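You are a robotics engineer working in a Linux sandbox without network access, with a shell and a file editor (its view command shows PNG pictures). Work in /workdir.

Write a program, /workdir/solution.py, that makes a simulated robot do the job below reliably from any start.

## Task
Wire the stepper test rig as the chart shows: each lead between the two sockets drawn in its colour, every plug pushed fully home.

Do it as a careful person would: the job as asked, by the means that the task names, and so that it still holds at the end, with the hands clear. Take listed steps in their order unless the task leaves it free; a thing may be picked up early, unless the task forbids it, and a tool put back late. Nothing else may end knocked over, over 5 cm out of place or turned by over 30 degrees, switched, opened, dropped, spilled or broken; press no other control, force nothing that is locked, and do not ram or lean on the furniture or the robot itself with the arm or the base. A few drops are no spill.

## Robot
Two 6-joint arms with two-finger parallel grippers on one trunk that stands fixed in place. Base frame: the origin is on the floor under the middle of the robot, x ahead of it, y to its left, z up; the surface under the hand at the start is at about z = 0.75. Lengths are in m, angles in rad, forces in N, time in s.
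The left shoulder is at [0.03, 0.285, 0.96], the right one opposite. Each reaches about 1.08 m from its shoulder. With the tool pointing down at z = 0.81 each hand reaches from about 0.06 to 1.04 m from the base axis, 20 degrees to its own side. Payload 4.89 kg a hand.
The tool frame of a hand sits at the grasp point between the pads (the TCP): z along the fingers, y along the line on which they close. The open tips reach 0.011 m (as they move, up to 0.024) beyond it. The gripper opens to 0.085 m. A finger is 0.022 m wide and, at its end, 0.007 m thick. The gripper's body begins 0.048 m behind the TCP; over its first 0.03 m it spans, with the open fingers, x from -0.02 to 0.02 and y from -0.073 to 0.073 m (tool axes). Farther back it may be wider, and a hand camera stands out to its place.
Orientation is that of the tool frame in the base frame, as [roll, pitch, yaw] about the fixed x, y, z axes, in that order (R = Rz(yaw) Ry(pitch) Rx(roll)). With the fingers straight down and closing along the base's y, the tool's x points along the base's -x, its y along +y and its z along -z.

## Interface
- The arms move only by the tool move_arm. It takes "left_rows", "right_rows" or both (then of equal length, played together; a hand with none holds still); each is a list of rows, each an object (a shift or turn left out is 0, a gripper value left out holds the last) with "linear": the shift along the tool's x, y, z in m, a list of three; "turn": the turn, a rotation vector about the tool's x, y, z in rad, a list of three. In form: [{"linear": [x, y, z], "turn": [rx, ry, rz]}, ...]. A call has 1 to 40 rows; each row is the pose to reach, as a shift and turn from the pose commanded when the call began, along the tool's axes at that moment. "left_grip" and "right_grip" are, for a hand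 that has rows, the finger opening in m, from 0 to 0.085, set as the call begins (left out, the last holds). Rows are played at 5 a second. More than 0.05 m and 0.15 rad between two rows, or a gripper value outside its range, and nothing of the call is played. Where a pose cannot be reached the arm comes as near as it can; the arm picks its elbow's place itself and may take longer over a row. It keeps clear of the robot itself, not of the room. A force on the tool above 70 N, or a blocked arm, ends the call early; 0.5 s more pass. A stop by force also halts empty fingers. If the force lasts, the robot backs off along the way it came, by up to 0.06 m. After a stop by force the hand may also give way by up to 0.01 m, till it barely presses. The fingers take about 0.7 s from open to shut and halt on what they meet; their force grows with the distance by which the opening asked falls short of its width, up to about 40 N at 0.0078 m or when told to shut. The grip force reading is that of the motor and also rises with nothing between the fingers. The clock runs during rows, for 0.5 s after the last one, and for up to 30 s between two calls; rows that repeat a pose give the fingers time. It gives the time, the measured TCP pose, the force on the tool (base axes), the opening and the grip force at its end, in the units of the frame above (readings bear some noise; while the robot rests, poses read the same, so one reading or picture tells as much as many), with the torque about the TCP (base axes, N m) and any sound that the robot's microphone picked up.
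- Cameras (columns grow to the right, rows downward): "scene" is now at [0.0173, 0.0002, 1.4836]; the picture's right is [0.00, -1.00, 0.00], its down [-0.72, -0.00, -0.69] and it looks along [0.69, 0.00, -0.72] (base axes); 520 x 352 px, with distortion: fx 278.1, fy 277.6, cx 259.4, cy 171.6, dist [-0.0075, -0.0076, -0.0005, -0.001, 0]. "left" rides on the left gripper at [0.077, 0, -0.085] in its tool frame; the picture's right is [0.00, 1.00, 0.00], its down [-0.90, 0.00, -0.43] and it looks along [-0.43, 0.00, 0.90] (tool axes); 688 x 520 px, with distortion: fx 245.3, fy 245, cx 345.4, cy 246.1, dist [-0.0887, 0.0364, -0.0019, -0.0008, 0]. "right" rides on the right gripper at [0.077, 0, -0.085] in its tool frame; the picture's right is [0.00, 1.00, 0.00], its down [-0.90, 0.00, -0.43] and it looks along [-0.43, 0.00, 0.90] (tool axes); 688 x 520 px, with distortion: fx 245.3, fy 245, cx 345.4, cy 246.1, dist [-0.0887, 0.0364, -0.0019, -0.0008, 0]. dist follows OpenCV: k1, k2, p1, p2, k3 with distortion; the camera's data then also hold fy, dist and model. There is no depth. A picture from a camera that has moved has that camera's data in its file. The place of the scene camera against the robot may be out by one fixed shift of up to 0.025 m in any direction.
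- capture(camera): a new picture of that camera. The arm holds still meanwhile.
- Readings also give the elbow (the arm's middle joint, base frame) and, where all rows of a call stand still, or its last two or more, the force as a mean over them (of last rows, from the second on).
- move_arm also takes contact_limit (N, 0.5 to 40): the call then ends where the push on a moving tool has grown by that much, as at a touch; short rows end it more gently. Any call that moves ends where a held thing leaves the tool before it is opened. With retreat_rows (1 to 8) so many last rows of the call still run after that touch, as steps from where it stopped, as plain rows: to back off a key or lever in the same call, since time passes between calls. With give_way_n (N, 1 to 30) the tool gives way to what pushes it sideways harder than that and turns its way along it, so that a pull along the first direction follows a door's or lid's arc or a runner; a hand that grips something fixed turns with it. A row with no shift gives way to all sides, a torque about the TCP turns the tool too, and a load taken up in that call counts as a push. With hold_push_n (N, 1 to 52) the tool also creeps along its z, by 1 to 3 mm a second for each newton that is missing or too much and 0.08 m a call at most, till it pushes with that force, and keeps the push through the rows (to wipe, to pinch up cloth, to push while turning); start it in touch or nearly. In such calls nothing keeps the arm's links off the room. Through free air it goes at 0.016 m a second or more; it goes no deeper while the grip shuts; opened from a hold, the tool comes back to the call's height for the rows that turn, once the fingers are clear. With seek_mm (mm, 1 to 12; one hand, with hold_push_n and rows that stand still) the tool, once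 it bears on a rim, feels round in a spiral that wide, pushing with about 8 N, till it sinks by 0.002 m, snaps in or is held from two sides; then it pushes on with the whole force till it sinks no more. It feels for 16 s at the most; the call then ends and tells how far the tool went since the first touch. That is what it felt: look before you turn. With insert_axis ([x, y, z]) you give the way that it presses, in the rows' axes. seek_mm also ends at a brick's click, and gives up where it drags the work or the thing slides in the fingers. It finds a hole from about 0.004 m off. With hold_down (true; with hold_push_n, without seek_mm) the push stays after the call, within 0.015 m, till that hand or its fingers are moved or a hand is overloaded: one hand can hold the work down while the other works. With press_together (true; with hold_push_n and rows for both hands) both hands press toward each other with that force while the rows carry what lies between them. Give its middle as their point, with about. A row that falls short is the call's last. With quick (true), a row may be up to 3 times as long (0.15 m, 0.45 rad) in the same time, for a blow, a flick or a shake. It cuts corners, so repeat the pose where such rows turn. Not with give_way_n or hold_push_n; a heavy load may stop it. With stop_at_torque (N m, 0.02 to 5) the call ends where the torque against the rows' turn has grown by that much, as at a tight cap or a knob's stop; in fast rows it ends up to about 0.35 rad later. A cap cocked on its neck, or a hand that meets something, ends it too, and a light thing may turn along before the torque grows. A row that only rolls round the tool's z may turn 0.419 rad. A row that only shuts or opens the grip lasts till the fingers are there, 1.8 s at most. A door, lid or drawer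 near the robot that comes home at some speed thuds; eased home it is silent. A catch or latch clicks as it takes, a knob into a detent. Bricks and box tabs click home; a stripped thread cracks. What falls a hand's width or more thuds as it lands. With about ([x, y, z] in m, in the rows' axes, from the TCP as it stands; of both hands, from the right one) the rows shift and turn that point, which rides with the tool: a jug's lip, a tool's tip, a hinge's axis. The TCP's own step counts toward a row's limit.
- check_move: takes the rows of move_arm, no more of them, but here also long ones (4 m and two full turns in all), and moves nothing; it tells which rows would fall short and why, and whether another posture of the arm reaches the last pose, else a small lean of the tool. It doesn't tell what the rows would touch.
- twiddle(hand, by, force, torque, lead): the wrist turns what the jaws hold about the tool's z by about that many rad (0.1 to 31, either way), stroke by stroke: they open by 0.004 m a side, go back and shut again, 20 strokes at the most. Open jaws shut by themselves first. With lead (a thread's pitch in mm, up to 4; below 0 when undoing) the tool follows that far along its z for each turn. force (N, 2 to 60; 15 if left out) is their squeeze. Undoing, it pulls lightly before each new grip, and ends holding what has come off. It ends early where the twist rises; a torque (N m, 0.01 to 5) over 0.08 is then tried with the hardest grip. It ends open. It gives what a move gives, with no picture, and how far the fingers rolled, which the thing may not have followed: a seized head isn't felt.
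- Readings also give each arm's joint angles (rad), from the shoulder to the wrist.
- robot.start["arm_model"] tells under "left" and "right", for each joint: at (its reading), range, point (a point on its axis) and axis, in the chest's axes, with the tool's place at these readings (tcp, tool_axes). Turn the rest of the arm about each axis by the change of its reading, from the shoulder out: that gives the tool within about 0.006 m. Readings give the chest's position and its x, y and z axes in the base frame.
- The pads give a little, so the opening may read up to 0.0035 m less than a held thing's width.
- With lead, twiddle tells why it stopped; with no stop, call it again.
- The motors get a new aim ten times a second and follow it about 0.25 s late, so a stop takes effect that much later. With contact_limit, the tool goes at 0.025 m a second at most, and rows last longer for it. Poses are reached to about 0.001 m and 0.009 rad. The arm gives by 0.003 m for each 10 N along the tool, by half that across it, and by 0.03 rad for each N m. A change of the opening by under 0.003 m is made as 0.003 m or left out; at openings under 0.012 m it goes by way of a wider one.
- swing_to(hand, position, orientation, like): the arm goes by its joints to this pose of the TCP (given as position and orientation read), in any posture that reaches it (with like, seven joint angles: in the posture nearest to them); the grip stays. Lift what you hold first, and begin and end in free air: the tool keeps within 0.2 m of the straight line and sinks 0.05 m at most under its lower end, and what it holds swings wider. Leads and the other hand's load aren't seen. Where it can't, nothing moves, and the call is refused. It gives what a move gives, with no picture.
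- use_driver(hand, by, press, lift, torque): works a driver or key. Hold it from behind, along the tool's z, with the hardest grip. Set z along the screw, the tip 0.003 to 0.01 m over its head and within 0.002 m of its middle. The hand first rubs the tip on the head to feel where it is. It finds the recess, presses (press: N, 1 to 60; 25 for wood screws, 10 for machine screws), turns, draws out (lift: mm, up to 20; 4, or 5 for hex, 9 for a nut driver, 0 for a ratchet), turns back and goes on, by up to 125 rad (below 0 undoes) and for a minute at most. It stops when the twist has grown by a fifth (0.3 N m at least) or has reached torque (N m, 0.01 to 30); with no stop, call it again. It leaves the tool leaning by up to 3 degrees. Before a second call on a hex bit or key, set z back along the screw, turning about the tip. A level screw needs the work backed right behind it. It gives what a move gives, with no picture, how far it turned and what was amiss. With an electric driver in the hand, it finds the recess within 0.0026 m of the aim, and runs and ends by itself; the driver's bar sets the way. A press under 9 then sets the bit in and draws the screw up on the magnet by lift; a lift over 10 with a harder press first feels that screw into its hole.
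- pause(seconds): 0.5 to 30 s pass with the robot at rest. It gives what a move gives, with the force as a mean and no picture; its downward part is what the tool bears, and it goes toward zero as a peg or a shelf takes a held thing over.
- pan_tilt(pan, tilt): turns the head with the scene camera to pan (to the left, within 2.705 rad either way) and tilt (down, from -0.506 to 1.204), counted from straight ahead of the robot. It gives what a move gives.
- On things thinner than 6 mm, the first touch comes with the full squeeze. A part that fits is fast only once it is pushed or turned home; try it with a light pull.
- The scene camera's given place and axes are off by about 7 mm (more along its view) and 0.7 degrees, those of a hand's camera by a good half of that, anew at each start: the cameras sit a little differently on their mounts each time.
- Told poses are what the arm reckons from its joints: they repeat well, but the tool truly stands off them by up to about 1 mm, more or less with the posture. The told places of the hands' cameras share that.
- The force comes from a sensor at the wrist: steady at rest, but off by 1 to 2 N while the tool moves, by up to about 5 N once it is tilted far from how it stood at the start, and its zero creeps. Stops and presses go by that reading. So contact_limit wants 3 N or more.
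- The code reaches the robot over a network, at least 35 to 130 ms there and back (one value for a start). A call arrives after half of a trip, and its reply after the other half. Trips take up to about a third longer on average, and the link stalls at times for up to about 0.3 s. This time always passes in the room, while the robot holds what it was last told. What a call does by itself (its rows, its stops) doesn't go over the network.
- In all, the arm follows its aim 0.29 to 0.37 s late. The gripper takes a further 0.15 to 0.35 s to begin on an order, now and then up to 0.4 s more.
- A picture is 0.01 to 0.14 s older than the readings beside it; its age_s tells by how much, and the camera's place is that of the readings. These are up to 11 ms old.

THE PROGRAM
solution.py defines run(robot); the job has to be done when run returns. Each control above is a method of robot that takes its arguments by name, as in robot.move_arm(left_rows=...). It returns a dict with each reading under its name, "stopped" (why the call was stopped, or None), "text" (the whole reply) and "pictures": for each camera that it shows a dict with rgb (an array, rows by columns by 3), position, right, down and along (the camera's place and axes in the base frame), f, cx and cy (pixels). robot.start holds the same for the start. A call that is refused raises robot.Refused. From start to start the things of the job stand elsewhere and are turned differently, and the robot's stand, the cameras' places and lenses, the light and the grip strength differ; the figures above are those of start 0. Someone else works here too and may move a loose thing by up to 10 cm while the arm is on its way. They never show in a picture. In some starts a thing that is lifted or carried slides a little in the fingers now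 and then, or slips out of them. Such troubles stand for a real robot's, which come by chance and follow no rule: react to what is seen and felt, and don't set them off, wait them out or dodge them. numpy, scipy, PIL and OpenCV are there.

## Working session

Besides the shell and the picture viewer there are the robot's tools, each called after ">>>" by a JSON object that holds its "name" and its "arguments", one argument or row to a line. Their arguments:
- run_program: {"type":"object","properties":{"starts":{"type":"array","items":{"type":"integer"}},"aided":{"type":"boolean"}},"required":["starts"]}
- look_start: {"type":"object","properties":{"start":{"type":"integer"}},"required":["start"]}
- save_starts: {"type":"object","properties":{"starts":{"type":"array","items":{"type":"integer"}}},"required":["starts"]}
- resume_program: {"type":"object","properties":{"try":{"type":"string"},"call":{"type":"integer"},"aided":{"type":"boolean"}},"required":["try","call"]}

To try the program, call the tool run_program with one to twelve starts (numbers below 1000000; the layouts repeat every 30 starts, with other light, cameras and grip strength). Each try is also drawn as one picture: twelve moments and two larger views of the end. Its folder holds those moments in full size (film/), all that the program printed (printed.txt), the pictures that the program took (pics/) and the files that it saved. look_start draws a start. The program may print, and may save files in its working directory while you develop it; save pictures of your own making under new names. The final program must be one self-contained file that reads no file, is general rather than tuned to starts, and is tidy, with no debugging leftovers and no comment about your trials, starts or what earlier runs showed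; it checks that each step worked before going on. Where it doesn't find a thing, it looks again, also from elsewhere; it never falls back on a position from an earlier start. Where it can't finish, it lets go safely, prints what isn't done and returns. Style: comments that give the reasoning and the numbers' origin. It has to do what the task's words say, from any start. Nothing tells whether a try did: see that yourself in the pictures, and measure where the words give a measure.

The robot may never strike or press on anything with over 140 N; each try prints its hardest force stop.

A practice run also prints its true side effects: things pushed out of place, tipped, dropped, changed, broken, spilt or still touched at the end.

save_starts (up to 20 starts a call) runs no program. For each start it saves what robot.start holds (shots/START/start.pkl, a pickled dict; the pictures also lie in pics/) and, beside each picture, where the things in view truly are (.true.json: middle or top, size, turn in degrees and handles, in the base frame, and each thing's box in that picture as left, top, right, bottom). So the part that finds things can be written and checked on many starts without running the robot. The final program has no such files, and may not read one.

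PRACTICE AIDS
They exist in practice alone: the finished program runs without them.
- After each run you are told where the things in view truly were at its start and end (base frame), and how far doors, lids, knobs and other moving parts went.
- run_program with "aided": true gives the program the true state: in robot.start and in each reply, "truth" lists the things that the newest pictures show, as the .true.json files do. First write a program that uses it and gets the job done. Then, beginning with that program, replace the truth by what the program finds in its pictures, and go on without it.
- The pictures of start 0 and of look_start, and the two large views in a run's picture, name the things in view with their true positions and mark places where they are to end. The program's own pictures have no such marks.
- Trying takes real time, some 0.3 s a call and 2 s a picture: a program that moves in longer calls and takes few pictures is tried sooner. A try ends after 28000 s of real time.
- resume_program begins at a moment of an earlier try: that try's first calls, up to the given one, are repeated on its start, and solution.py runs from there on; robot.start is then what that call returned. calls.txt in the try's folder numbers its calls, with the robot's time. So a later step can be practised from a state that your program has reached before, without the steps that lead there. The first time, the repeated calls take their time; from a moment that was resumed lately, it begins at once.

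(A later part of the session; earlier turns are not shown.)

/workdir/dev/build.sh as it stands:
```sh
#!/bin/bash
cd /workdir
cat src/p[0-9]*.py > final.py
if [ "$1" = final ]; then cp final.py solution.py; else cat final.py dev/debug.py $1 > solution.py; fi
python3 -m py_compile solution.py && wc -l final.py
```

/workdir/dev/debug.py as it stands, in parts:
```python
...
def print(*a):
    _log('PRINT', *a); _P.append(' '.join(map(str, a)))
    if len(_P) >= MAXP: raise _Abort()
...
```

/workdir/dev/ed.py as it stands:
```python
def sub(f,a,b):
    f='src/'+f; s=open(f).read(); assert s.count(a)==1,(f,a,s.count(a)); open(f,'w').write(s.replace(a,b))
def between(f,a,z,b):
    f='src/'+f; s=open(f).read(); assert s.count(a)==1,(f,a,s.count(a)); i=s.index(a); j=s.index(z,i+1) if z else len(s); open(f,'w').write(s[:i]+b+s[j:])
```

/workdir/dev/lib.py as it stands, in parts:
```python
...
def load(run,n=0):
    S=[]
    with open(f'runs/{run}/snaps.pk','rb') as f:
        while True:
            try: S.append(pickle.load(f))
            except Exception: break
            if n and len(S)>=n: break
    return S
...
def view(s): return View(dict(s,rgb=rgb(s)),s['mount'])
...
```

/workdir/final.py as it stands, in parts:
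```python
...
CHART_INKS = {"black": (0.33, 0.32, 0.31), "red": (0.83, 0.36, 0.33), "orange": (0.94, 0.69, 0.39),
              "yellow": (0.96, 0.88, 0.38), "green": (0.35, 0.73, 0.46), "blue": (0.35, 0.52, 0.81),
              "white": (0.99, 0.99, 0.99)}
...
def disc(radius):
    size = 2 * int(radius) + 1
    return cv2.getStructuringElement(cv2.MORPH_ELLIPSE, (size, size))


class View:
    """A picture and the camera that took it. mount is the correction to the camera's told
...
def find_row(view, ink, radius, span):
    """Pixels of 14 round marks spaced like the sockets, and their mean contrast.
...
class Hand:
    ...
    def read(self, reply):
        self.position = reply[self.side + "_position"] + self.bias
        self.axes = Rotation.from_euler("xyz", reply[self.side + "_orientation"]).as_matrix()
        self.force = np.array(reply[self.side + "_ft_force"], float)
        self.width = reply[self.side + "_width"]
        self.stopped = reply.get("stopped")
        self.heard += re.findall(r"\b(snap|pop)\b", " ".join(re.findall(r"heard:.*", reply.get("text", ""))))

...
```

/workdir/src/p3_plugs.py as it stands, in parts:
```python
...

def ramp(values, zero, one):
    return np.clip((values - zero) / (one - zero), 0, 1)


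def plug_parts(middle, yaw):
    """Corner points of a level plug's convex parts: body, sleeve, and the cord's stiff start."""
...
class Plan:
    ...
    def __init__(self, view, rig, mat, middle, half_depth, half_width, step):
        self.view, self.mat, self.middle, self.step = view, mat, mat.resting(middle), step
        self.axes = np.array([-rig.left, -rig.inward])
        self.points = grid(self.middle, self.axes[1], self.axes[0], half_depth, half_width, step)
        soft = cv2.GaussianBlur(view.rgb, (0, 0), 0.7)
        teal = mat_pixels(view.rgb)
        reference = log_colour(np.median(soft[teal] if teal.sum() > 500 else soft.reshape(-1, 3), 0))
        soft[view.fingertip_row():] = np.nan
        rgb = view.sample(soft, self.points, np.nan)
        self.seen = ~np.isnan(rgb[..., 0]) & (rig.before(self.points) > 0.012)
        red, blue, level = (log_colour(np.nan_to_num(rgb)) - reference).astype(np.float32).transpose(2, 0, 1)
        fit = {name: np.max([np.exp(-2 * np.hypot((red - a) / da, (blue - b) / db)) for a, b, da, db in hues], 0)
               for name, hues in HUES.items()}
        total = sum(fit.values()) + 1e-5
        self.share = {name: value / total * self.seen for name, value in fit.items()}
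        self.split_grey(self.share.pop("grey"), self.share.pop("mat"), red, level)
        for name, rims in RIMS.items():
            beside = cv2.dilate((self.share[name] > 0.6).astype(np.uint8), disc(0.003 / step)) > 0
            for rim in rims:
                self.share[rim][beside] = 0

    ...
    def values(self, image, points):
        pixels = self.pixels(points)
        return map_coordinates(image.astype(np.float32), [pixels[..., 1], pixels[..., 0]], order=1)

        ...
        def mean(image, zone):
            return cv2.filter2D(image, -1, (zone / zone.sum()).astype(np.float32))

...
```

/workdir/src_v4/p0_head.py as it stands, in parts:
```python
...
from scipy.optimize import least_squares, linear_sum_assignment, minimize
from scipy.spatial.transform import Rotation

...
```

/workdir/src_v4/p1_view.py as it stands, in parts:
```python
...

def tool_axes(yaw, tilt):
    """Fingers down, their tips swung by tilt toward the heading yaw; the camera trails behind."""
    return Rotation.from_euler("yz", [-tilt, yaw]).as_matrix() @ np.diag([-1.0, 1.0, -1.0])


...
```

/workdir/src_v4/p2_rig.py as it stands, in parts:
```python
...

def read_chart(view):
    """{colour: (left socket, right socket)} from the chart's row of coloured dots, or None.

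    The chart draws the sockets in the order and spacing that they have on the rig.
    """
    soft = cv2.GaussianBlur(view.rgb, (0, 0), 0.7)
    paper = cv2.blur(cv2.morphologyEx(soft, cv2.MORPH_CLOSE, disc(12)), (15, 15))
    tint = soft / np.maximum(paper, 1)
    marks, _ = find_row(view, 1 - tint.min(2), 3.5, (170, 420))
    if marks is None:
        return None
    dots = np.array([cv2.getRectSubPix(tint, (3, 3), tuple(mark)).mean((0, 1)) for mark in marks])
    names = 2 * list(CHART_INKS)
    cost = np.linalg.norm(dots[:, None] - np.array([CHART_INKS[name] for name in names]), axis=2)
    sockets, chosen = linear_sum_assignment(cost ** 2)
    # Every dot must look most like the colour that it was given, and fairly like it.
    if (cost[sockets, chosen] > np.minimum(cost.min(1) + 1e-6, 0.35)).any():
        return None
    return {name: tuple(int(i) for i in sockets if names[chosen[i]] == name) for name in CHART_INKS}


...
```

View /tmp/c.png

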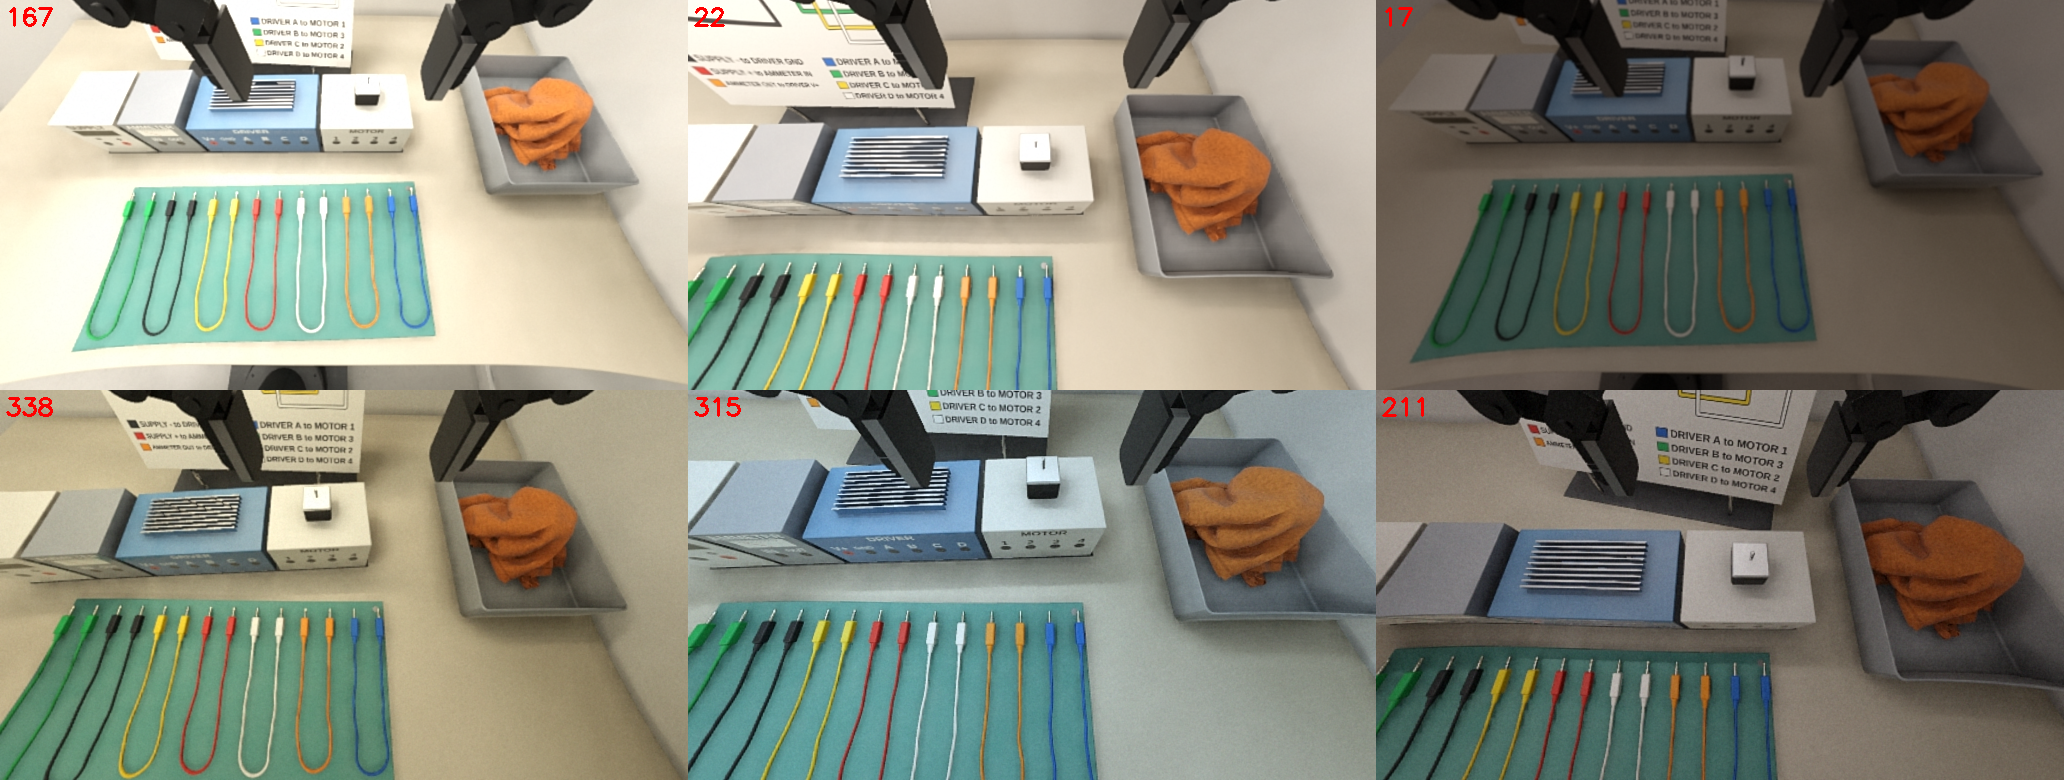

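```bash
cd /workdir; cat > dev/t26.py <<'E'
exec(open('dev/lib.py').read())
import json
def loadp(p):
    d=json.load(open(p[:-4]+'.json')); d['rgb']=cv2.imread(p)[...,::-1]; return View(d)
out=[];seen=set()
for r in sorted(glob.glob('runs/0[012]*_start*'))[::-1]:
    if int(r[5:8])<7: continue
    ps=sorted(glob.glob(r+'/pics/*_right.png')); n=int(r.split('start')[1])
    if n in seen or len(ps)<2 or '/000_' not in ps[0]: continue
    seen.add(n)
    for p in (ps[1:6] if n==167 else ps[1:2]):
        out.append((n,p))
pickle.dump(out,open('/tmp/charts.pk','wb'))
from multiprocessing import Pool
def f(a):
    v=loadp(a[1])
    soft = cv2.GaussianBlur(v.rgb, (0, 0), 0.7)
    paper = cv2.blur(cv2.morphologyEx(soft, cv2.MORPH_CLOSE, disc(12)), (15, 15))
    tint = soft / np.maximum(paper, 1)
    marks, sc = find_row(v, 1 - tint.min(2), 3.5, (170, 420))
    g=lambda im:np.array([cv2.getRectSubPix(im, (3, 3), tuple(mark)).mean((0, 1)) for mark in marks])
    return a[0],g(tint),g(paper),g(soft)
R=Pool(8).map(f,out); pickle.dump(R,open('/tmp/dots.pk','wb'))
for n,t,p,s in sorted(R,key=lambda x:x[3][0].mean()+x[3][6].mean())[::-1][:16]+sorted(R,key=lambda x:x[2].mean())[:4]:
    print(n,p.mean(0).round(),'k',t[0],'r',t[1],'o',t[3],t[4],'y',t[8],t[11],'b',t[6],'g',t[7])
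E
python3 dev/t26.py; nproc
```

```text
167 [255. 255. 255.] k [0.48 0.47 0.43] r [0.93 0.51 0.44] o [0.99 0.92 0.57] [0.99 0.95 0.59] y [1.   1.   0.69] [1.   1.   0.64] b [0.58 0.77 0.96] g [0.59 0.98 0.69]
167 [255. 255. 255.] k [0.48 0.46 0.43] r [0.92 0.51 0.45] o [0.98 0.87 0.56] [0.98 0.89 0.57] y [0.99 0.99 0.66] [1.   0.99 0.61] b [0.56 0.72 0.94] g [0.58 0.95 0.66]
167 [255. 255. 255.] k [0.46 0.44 0.39] r [0.95 0.5  0.42] o [0.99 0.9  0.54] [0.99 0.93 0.57] y [1.   1.   0.67] [1.   0.99 0.61] b [0.56 0.76 0.97] g [0.57 0.98 0.67]
167 [255. 255. 255.] k [0.45 0.43 0.39] r [0.94 0.5  0.42] o [0.99 0.9  0.54] [0.99 0.92 0.58] y [1.   1.   0.66] [1.   1.   0.62] b [0.55 0.75 0.96] g [0.57 0.98 0.67]
167 [255. 255. 255.] k [0.43 0.41 0.37] r [0.93 0.47 0.4 ] o [0.98 0.84 0.51] [0.99 0.86 0.54] y [0.99 0.99 0.64] [1.   0.99 0.58] b [0.52 0.7  0.94] g [0.55 0.96 0.63]
95 [255. 255. 255.] k [0.37 0.39 0.38] r [0.84 0.47 0.43] o [0.96 0.81 0.56] [0.96 0.84 0.6 ] y [0.98 0.98 0.69] [0.98 0.99 0.63] b [0.47 0.69 0.95] g [0.49 0.91 0.65]
31 [254. 252. 247.] k [0.44 0.41 0.38] r [0.95 0.48 0.42] o [0.99 0.81 0.54] [0.99 0.8  0.53] y [0.99 0.94 0.49] [0.97 0.88 0.34] b [0.45 0.61 0.86] g [0.44 0.82 0.51]
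74 [246. 253. 253.] k [0.36 0.37 0.37] r [0.85 0.41 0.39] o [0.95 0.76 0.51] [0.96 0.77 0.53] y [0.96 0.92 0.59] [0.96 0.9  0.52] b [0.43 0.6  0.87] g [0.44 0.8  0.58]
81 [250. 247. 244.] k [0.37 0.36 0.35] r [0.86 0.4  0.37] o [0.96 0.74 0.49] [0.96 0.76 0.52] y [0.97 0.93 0.62] [0.96 0.92 0.61] b [0.44 0.61 0.86] g [0.46 0.81 0.58]
169 [255. 254. 248.] k [0.35 0.33 0.33] r [0.88 0.38 0.35] o [0.98 0.72 0.43] [0.98 0.75 0.46] y [0.99 0.94 0.56] [0.99 0.95 0.56] b [0.45 0.6  0.84] g [0.47 0.82 0.55]
6 [235. 244. 243.] k [0.38 0.37 0.36] r [0.86 0.42 0.39] o [0.96 0.74 0.48] [0.96 0.73 0.47] y [0.97 0.9  0.5 ] [0.97 0.89 0.43] b [0.41 0.57 0.84] g [0.42 0.78 0.53]
83 [243. 241. 232.] k [0.39 0.38 0.37] r [0.87 0.42 0.39] o [0.96 0.72 0.46] [0.95 0.71 0.44] y [0.97 0.89 0.4 ] [0.97 0.87 0.3 ] b [0.37 0.55 0.83] g [0.37 0.75 0.48]
134 [253. 249. 241.] k [0.35 0.34 0.32] r [0.86 0.39 0.34] o [0.97 0.72 0.44] [0.96 0.72 0.46] y [0.96 0.89 0.53] [0.95 0.87 0.48] b [0.43 0.57 0.82] g [0.44 0.77 0.53]
85 [254. 254. 254.] k [0.32 0.32 0.31] r [0.85 0.38 0.35] o [0.97 0.72 0.39] [0.97 0.73 0.39] y [0.98 0.93 0.4 ] [0.97 0.89 0.32] b [0.38 0.56 0.86] g [0.38 0.8  0.52]
135 [246. 244. 238.] k [0.36 0.35 0.34] r [0.83 0.39 0.36] o [0.93 0.71 0.46] [0.94 0.72 0.45] y [0.97 0.9  0.48] [0.97 0.88 0.39] b [0.4  0.56 0.84] g [0.41 0.77 0.52]
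114 [252. 251. 244.] k [0.33 0.33 0.31] r [0.83 0.38 0.34] o [0.96 0.71 0.41] [0.96 0.71 0.41] y [0.98 0.9  0.46] [0.96 0.88 0.39] b [0.41 0.56 0.82] g [0.42 0.77 0.51]
33 [105. 107. 100.] k [0.53 0.52 0.5 ] r [0.78 0.51 0.49] o [0.75 0.75 0.75] [1.03 0.51 0.55] y [0.28 0.35 0.41] [0.42 0.42 0.41] b [0.23 0.32 0.41] g [0.24 0.33 0.39]
17 [140. 130. 122.] k [0.31 0.29 0.27] r [0.81 0.33 0.29] o [0.94 0.68 0.37] [0.94 0.68 0.38] y [0.97 0.9  0.46] [0.97 0.89 0.42] b [0.37 0.53 0.82] g [0.39 0.75 0.49]
32 [189. 184. 175.] k [0.31 0.3  0.29] r [0.86 0.34 0.29] o [0.96 0.67 0.33] [0.96 0.66 0.31] y [0.97 0.86 0.26] [0.96 0.85 0.25] b [0.3  0.48 0.81] g [0.31 0.72 0.43]
127 [195. 192. 181.] k [0.26 0.25 0.25] r [0.84 0.3  0.26] o [0.95 0.64 0.25] [0.95 0.63 0.25] y [0.96 0.86 0.25] [0.97 0.84 0.26] b [0.27 0.46 0.79] g [0.29 0.7  0.42]
2
```

```bash
cd /workdir; cat > dev/t27.py <<'E'
exec(open('dev/lib.py').read())
R=[r for r in pickle.load(open('/tmp/dots.pk','rb')) if r[0]!=33]
true="black red red orange orange black blue green yellow white blue yellow green white".split()
N=list(CHART_INKS)
def costs(dots,gain,lo=0.65,hi=1.2):
    inks=1-np.minimum(gain*np.array(list(CHART_INKS.values())),0.99)
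    d=1-dots
    a=np.clip(d@inks.T/np.sum(inks**2,1),lo,hi)
    return np.linalg.norm(d[:,None]-a[...,None]*inks,axis=2)
def solve(dots):
    gs=np.arange(1,1.5,0.05)
    g=min(gs,key=lambda g:(costs(dots,g).min(1)**2).sum())
    c=costs(dots,g); t=np.array([N.index(x) for x in true]); own=c[np.arange(14),t]; c2=c.copy(); c2[np.arange(14),t]=9
    m=c2.min(1)-own
    return g,own.max(),m.min(),true[m.argmin()]
res=[(n,)+solve(t) for n,t,p,s in R]
for r in sorted(res,key=lambda r:r[3])[:14]: print(r[0],'gain %.2f worst %.3f margin %.3f %s'%r[1:])
print(max(r[2] for r in res),len(res))
E
python3 dev/t27.py
```

```text
93 gain 1.00 worst 0.088 margin -0.001 yellow
167 gain 1.35 worst 0.061 margin 0.029 yellow
167 gain 1.35 worst 0.047 margin 0.038 yellow
167 gain 1.30 worst 0.056 margin 0.059 orange
167 gain 1.15 worst 0.065 margin 0.063 orange
95 gain 1.10 worst 0.080 margin 0.087 yellow
134 gain 1.00 worst 0.038 margin 0.093 yellow
163 gain 1.00 worst 0.030 margin 0.093 yellow
34 gain 1.00 worst 0.024 margin 0.095 yellow
81 gain 1.00 worst 0.036 margin 0.096 yellow
54 gain 1.00 worst 0.040 margin 0.096 yellow
152 gain 1.05 worst 0.067 margin 0.100 yellow
167 gain 1.15 worst 0.079 margin 0.106 orange
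75 gain 1.00 worst 0.059 margin 0.106 yellow
0.08803907918489987 80
```

```bash
cd /workdir; cat >> dev/t27.py <<'E'
print([t for n,t,p,s in R if n==93][0].T)
for lo,hi in ((0.65,1.2),(0.75,1.2),(0.85,1.15),(1,1)):
    costs.__defaults__=(lo,hi)
    res=sorted([(n,)+solve(t) for n,t,p,s in R],key=lambda r:r[3]); print(lo,hi,[(r[0],round(r[3],3)) for r in res[:7]],max(r[2] for r in res))
E
python3 dev/t27.py | tail -7; ls runs/019_start93/pics | sed -n 7,14p; python3 - <<'E'
import cv2,glob,numpy as np
o=[]
for r,i in (('019_start93',1),('025_start167',1),('025_start167',4)):
    a=cv2.rotate(cv2.imread(sorted(glob.glob(f'/workdir/runs/{r}/pics/*_right.png'))[i]),cv2.ROTATE_180)
    o.append(cv2.resize(a[250:350,130:520],None,fx=4,fy=4,interpolation=cv2.INTER_NEAREST))
cv2.imwrite('/tmp/c.png',np.vstack(o))
E
```

```text
[[0.4  0.81 0.82 0.92 0.93 0.49 0.5  0.5  0.91 0.96 0.44 0.96 0.43 0.98]
 [0.39 0.43 0.45 0.72 0.75 0.48 0.62 0.77 0.87 0.96 0.59 0.91 0.8  0.98]
 [0.38 0.41 0.43 0.51 0.56 0.47 0.82 0.58 0.61 0.96 0.84 0.58 0.54 0.98]]
0.65 1.2 [(93, np.float64(-0.001)), (167, np.float64(0.029)), (167, np.float64(0.038)), (167, np.float64(0.059)), (167, np.float64(0.063)), (95, np.float64(0.087)), (134, np.float64(0.093))] 0.08803907918489987
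0.75 1.2 [(167, np.float64(0.009)), (167, np.float64(0.019)), (167, np.float64(0.022)), (93, np.float64(0.022)), (167, np.float64(0.055)), (81, np.float64(0.063)), (95, np.float64(0.063))] 0.11555988291518784
0.85 1.15 [(167, np.float64(-0.012)), (167, np.float64(0.007)), (167, np.float64(0.008)), (167, np.float64(0.025)), (93, np.float64(0.035)), (167, np.float64(0.045)), (95, np.float64(0.058))] 0.16480128832620744
1 1 [(93, np.float64(-0.033)), (167, np.float64(-0.014)), (167, np.float64(-0.014)), (167, np.float64(-0.014)), (167, np.float64(-0.014)), (31, np.float64(-0.01)), (167, np.float64(0.001))] 0.2558236265261749
004_right.json
004_right.png
006_right.json
006_right.png
009_right.json
009_right.png
011_right.json
011_right.png
```

View /tmp/c.png

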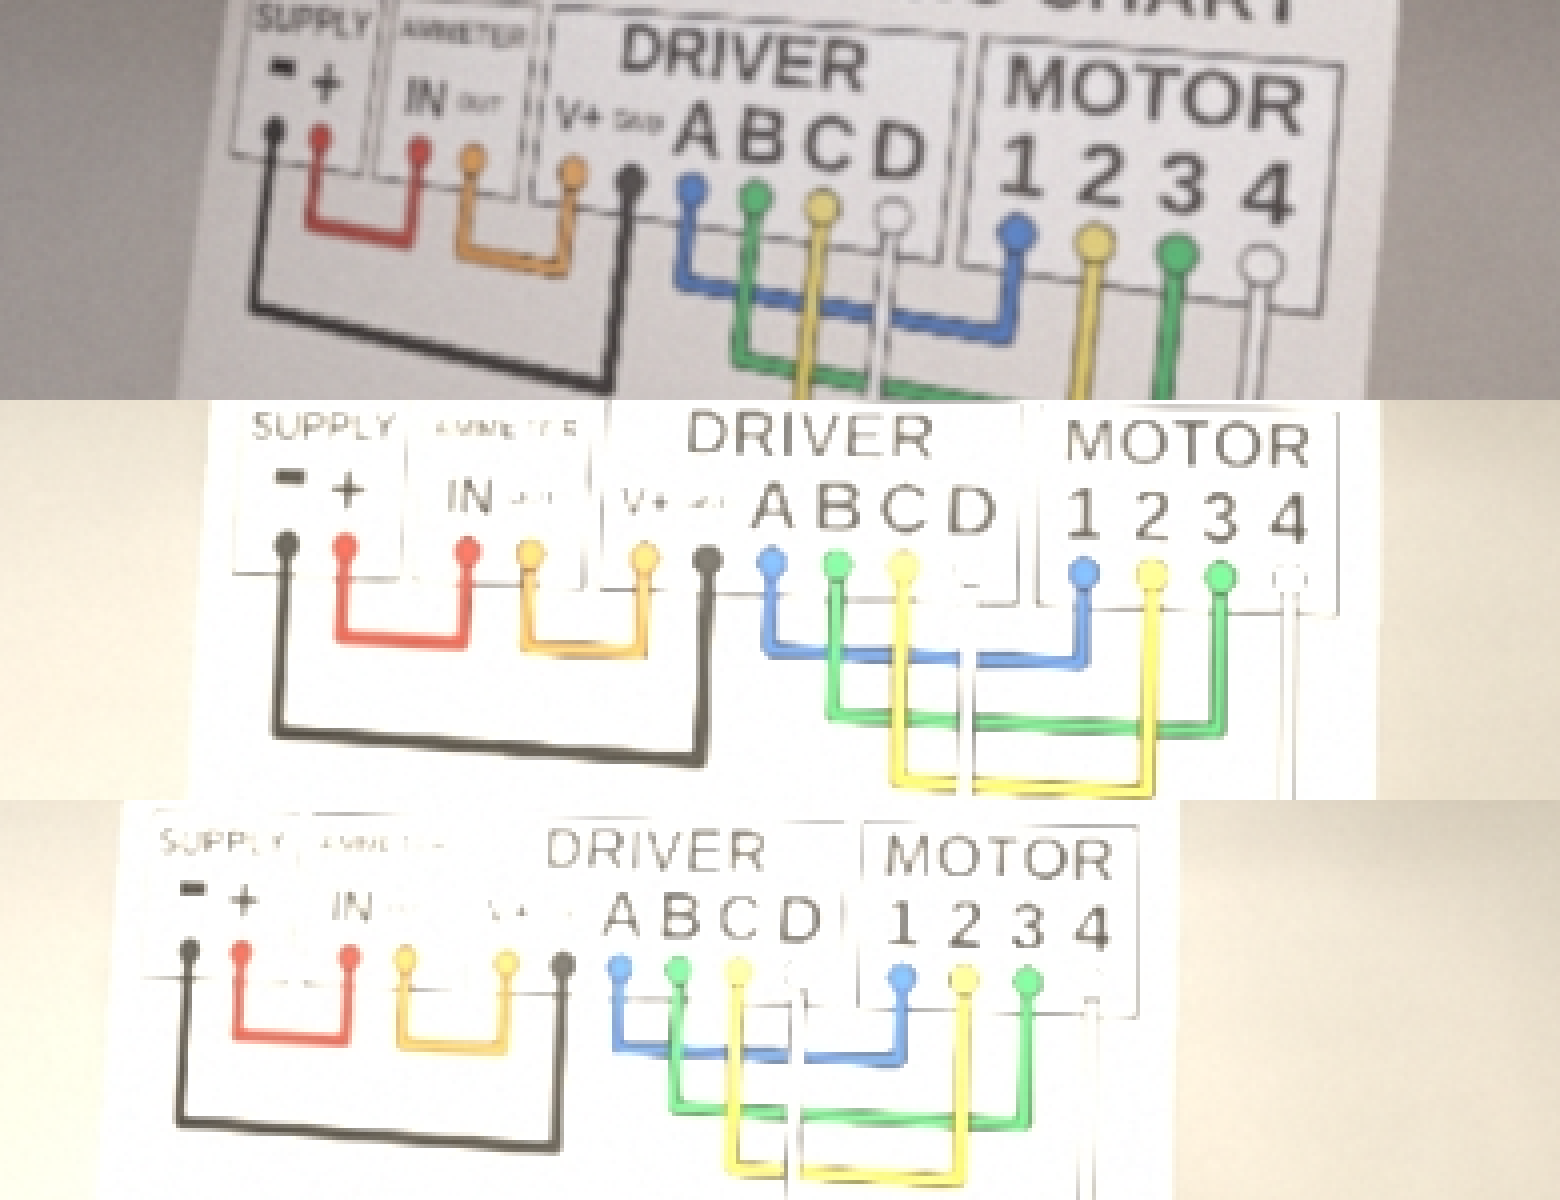

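```bash
cd /workdir; PYTHONPATH=dev python3 - <<'E'
from ed import sub,between
between('p2_rig.py','def read_chart(view):','    soft = cv2.GaussianBlur(view.rgb, (0, 0), 0.7)\n    paper','''def ink_code(tints):
    """Tints as points on a unit sphere: colours round its equator by their hue, which blur and
    exposure change least, and black and white at the poles."""
    level = tints.mean(1, keepdims=True)
    strength = np.linalg.norm(tints - level, axis=1, keepdims=True)
    # Greys have a strength of under 0.05, and the palest colour one of 0.22.
    return (tints - level) / np.maximum(strength, 0.15) \\
        + np.sign(level - 0.75) / np.sqrt(3) * ramp(strength, 0.15, 0.07)


def read_chart(view):
    """{colour: (left socket, right socket)} from the chart's row of coloured dots, or None.

    The chart draws the sockets in the order and spacing that they have on the rig.
    """
''')
between('p2_rig.py','    dots = np.array([cv2.getRectSubPix','    return {name: tuple','''    dots = ink_code(np.array([cv2.getRectSubPix(tint, (3, 3), tuple(mark)).mean((0, 1)) for mark in marks]))
    names = np.array(2 * list(CHART_INKS))
    cost = cdist(dots, ink_code(np.array([CHART_INKS[name] for name in names])))
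    sockets, chosen = linear_sum_assignment(cost ** 2)
    # Overexposure turns orange nearly as far as yellow, 0.4 rad. So a dot need only be roughly
    # of the colour that it was given, but must look more like its partner than like any other.
    likest = cdist(dots, dots).argsort(1)[:, :2]
    if cost[sockets, chosen].max() > 0.55 or (names[chosen[likest]] != names[chosen, None]).any():
        return None
''')
sub('p0_head.py','from scipy.spatial.transform','from scipy.spatial.distance import cdist\nfrom scipy.spatial.transform')
sub('p3_plugs.py','''def ramp(values, zero, one):
    return np.clip((values - zero) / (one - zero), 0, 1)


''','')
sub('p1_view.py','''def tool_axes(yaw, tilt):''','''def ramp(values, zero, one):
    return np.clip((values - zero) / (one - zero), 0, 1)


def tool_axes(yaw, tilt):''')
E
cat > dev/t28.py <<'E'
exec(open('dev/lib.py').read())
import json
R=[r for r in pickle.load(open('/tmp/dots.pk','rb')) if r[0]!=33]
true=np.array("black red red orange orange black blue green yellow white blue yellow green white".split())
o=[]
for n,t,p,s in R:
    d=ink_code(t); own=np.linalg.norm(d-ink_code(np.array([CHART_INKS[x] for x in true])),axis=1)
    D=cdist(d,d); same=true[:,None]==true
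    m=np.where(same,9,D).min(1)-np.where(same,D,0).max(1)
    st=np.linalg.norm(t-t.mean(1,keepdims=True),axis=1); grey=np.isin(true,['black','white'])
    o.append((round(m.min(),3),n,str(true[m.argmin()]),round(own.max(),2),str(true[own.argmax()]),round(st[grey].max(),3),round(st[~grey].min(),3)))
for x in sorted(o)[:8]: print(*x)
print('own',sorted(o,key=lambda x:-x[3])[:6]); print(max(x[5] for x in o),min(x[6] for x in o))
def loadp(p):
    d=json.load(open(p[:-4]+'.json')); d['rgb']=cv2.imread(p)[...,::-1]; return View(d)
from multiprocessing import Pool
def f(a): return read_chart(loadp(a[1]))
A=pickle.load(open('/tmp/charts.pk','rb')); r=Pool(2).map(f,A)
print(Counter(map(str,r)),[a for a,x in zip(A,r) if x is None])
B=[(0,p) for n in (167,22,17,338,315,211,0,1,2,3,4,5,6,7,8,9) for p in glob.glob(f'shots/{n}/pics/*t.png')]+[(0,p) for p in sorted(glob.glob('runs/025_start169/pics/*_right.png'))[2:30]]
print(Counter(map(str,Pool(2).map(f,B))))
E
python3 dev/t28.py
```

```text
0.042 167 orange 0.37 orange 0.045 0.247
0.101 167 orange 0.32 orange 0.045 0.268
0.113 167 orange 0.31 orange 0.044 0.272
0.199 167 orange 0.24 orange 0.044 0.271
0.227 31 yellow 0.21 black 0.046 0.28
0.25 167 orange 0.19 black 0.042 0.287
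0.28 74 yellow 0.14 black 0.006 0.249
0.28 127 yellow 0.03 yellow 0.012 0.291
own [(np.float64(0.042), 167, 'orange', np.float64(0.37), 'orange', np.float32(0.045), np.float32(0.247)), (np.float64(0.101), 167, 'orange', np.float64(0.32), 'orange', np.float32(0.045), np.float32(0.268)), (np.float64(0.113), 167, 'orange', np.float64(0.31), 'orange', np.float32(0.044), np.float32(0.272)), (np.float64(0.199), 167, 'orange', np.float64(0.24), 'orange', np.float32(0.044), np.float32(0.271)), (np.float64(0.227), 31, 'yellow', np.float64(0.21), 'black', np.float32(0.046), np.float32(0.28)), (np.float64(0.25), 167, 'orange', np.float64(0.19), 'black', np.float32(0.042), np.float32(0.287))]
0.046 0.196
Counter({"{'black': (0, 5), 'red': (1, 2), 'orange': (3, 4), 'yellow': (8, 11), 'green': (7, 12), 'blue': (6, 10), 'white': (9, 13)}": 80, 'None': 1}) [(33, 'runs/017_start33/pics/002_right.png')]
Counter({'None': 60})
```

```bash
cd /workdir; sed -i 's/and the palest colour one of 0.22\./and the palest colour one of 0.2./' src/p2_rig.py; python3 - <<'E'
import glob,json,numpy as np,cv2
r='runs/025_start169'
L=[]
for f in sorted(glob.glob(f'{r}/pics/*_right.json'))[9:]:
    p=json.load(open(f))['position']; L.append((f[-14:-11],p))
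print(' '.join(f"{n}:{'O' if p[2]>1.08 else 'm' if p[2]>0.98 else 'p' if p[2]<0.9 else 'c'}" for n,p in L))
O=[n for n,p in L if p[2]>1.08]
ims=[]
for n in O[::2][:30]:
    a=cv2.rotate(cv2.imread(f'{r}/pics/{n}_right.png'),cv2.ROTATE_180)[210:520,80:610].copy()
    a=cv2.resize(a,None,fx=.72,fy=.72,interpolation=cv2.INTER_AREA); cv2.putText(a,n,(4,20),0,0.7,(0,0,255),2); ims.append(a)
while len(ims)%5: ims.append(ims[0]*0)
cv2.imwrite('/tmp/c.png',np.vstack([np.hstack(ims[i:i+5]) for i in range(0,len(ims),5)]))
E
```

```text
022:O 025:O 028:O 030:c 041:O 044:c 055:O 058:c 069:O 072:c 083:O 086:c 097:O 100:c 110:O 113:c 123:O 126:c 136:O 139:c 149:O 151:c 162:p 174:O 177:c 187:O 189:c 196:O 198:c 210:O 212:c 220:O 222:c 237:O 239:c 246:O 248:c 254:O 256:c 267:O 269:c 279:p 287:O 289:c 299:p 314:O 316:c 326:O 328:c 337:O 339:c 349:O 351:c 361:O 363:c 372:O 374:c 384:O 386:c 395:O 397:c 411:O 413:c 426:O 428:c 437:O 439:c 453:O 455:c 467:O 469:c 479:O 481:m 483:m 485:c 487:m 489:c 499:O 501:c 503:m 505:m 507:c 509:m 511:c 519:O 521:m 523:m 525:c 527:m 530:c 539:O 541:m 543:m 545:c 547:m 549:c 558:O 560:m 562:m 564:c 566:m 568:c 576:O 578:m 580:m 582:c 584:m 586:c 595:O 597:m 599:m 601:c 603:m 605:c 614:O 617:m 619:m 621:c 623:c 637:O 639:c 641:m 643:m 645:m 647:c 657:O 659:c 671:O 673:c 682:O 684:c 694:O 696:c 705:O 707:c 720:O 722:c 736:O 738:c 747:O 749:c 758:O 760:c 774:O 776:c 789:O 791:c 800:O 802:c 812:O 814:c 823:O 825:c 838:O 840:c 853:O
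```

View /tmp/c.png

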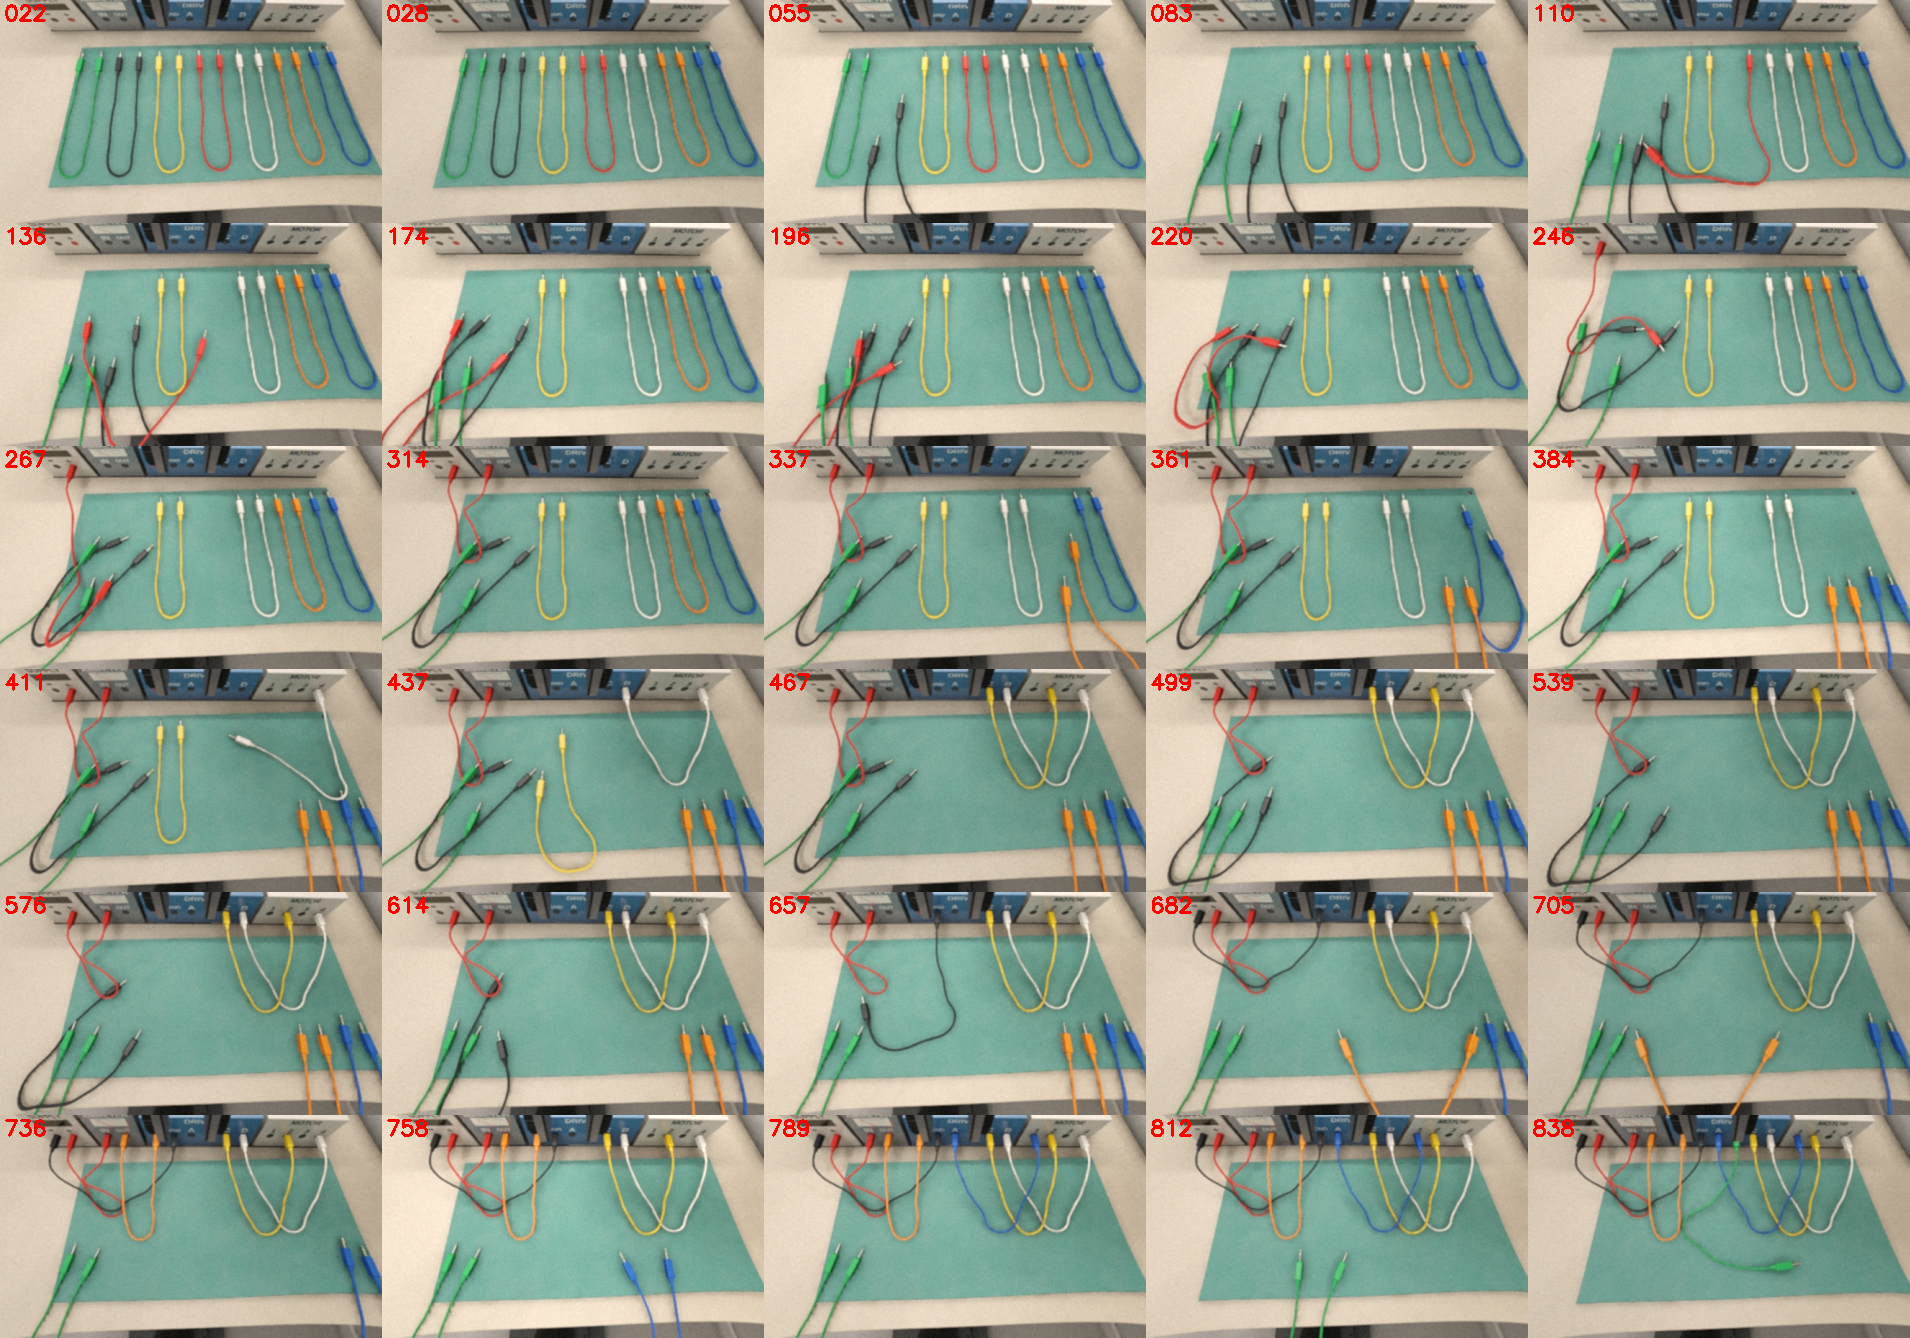

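```bash
cd /workdir; dev/build.sh
```

```text
1387 final.py
```

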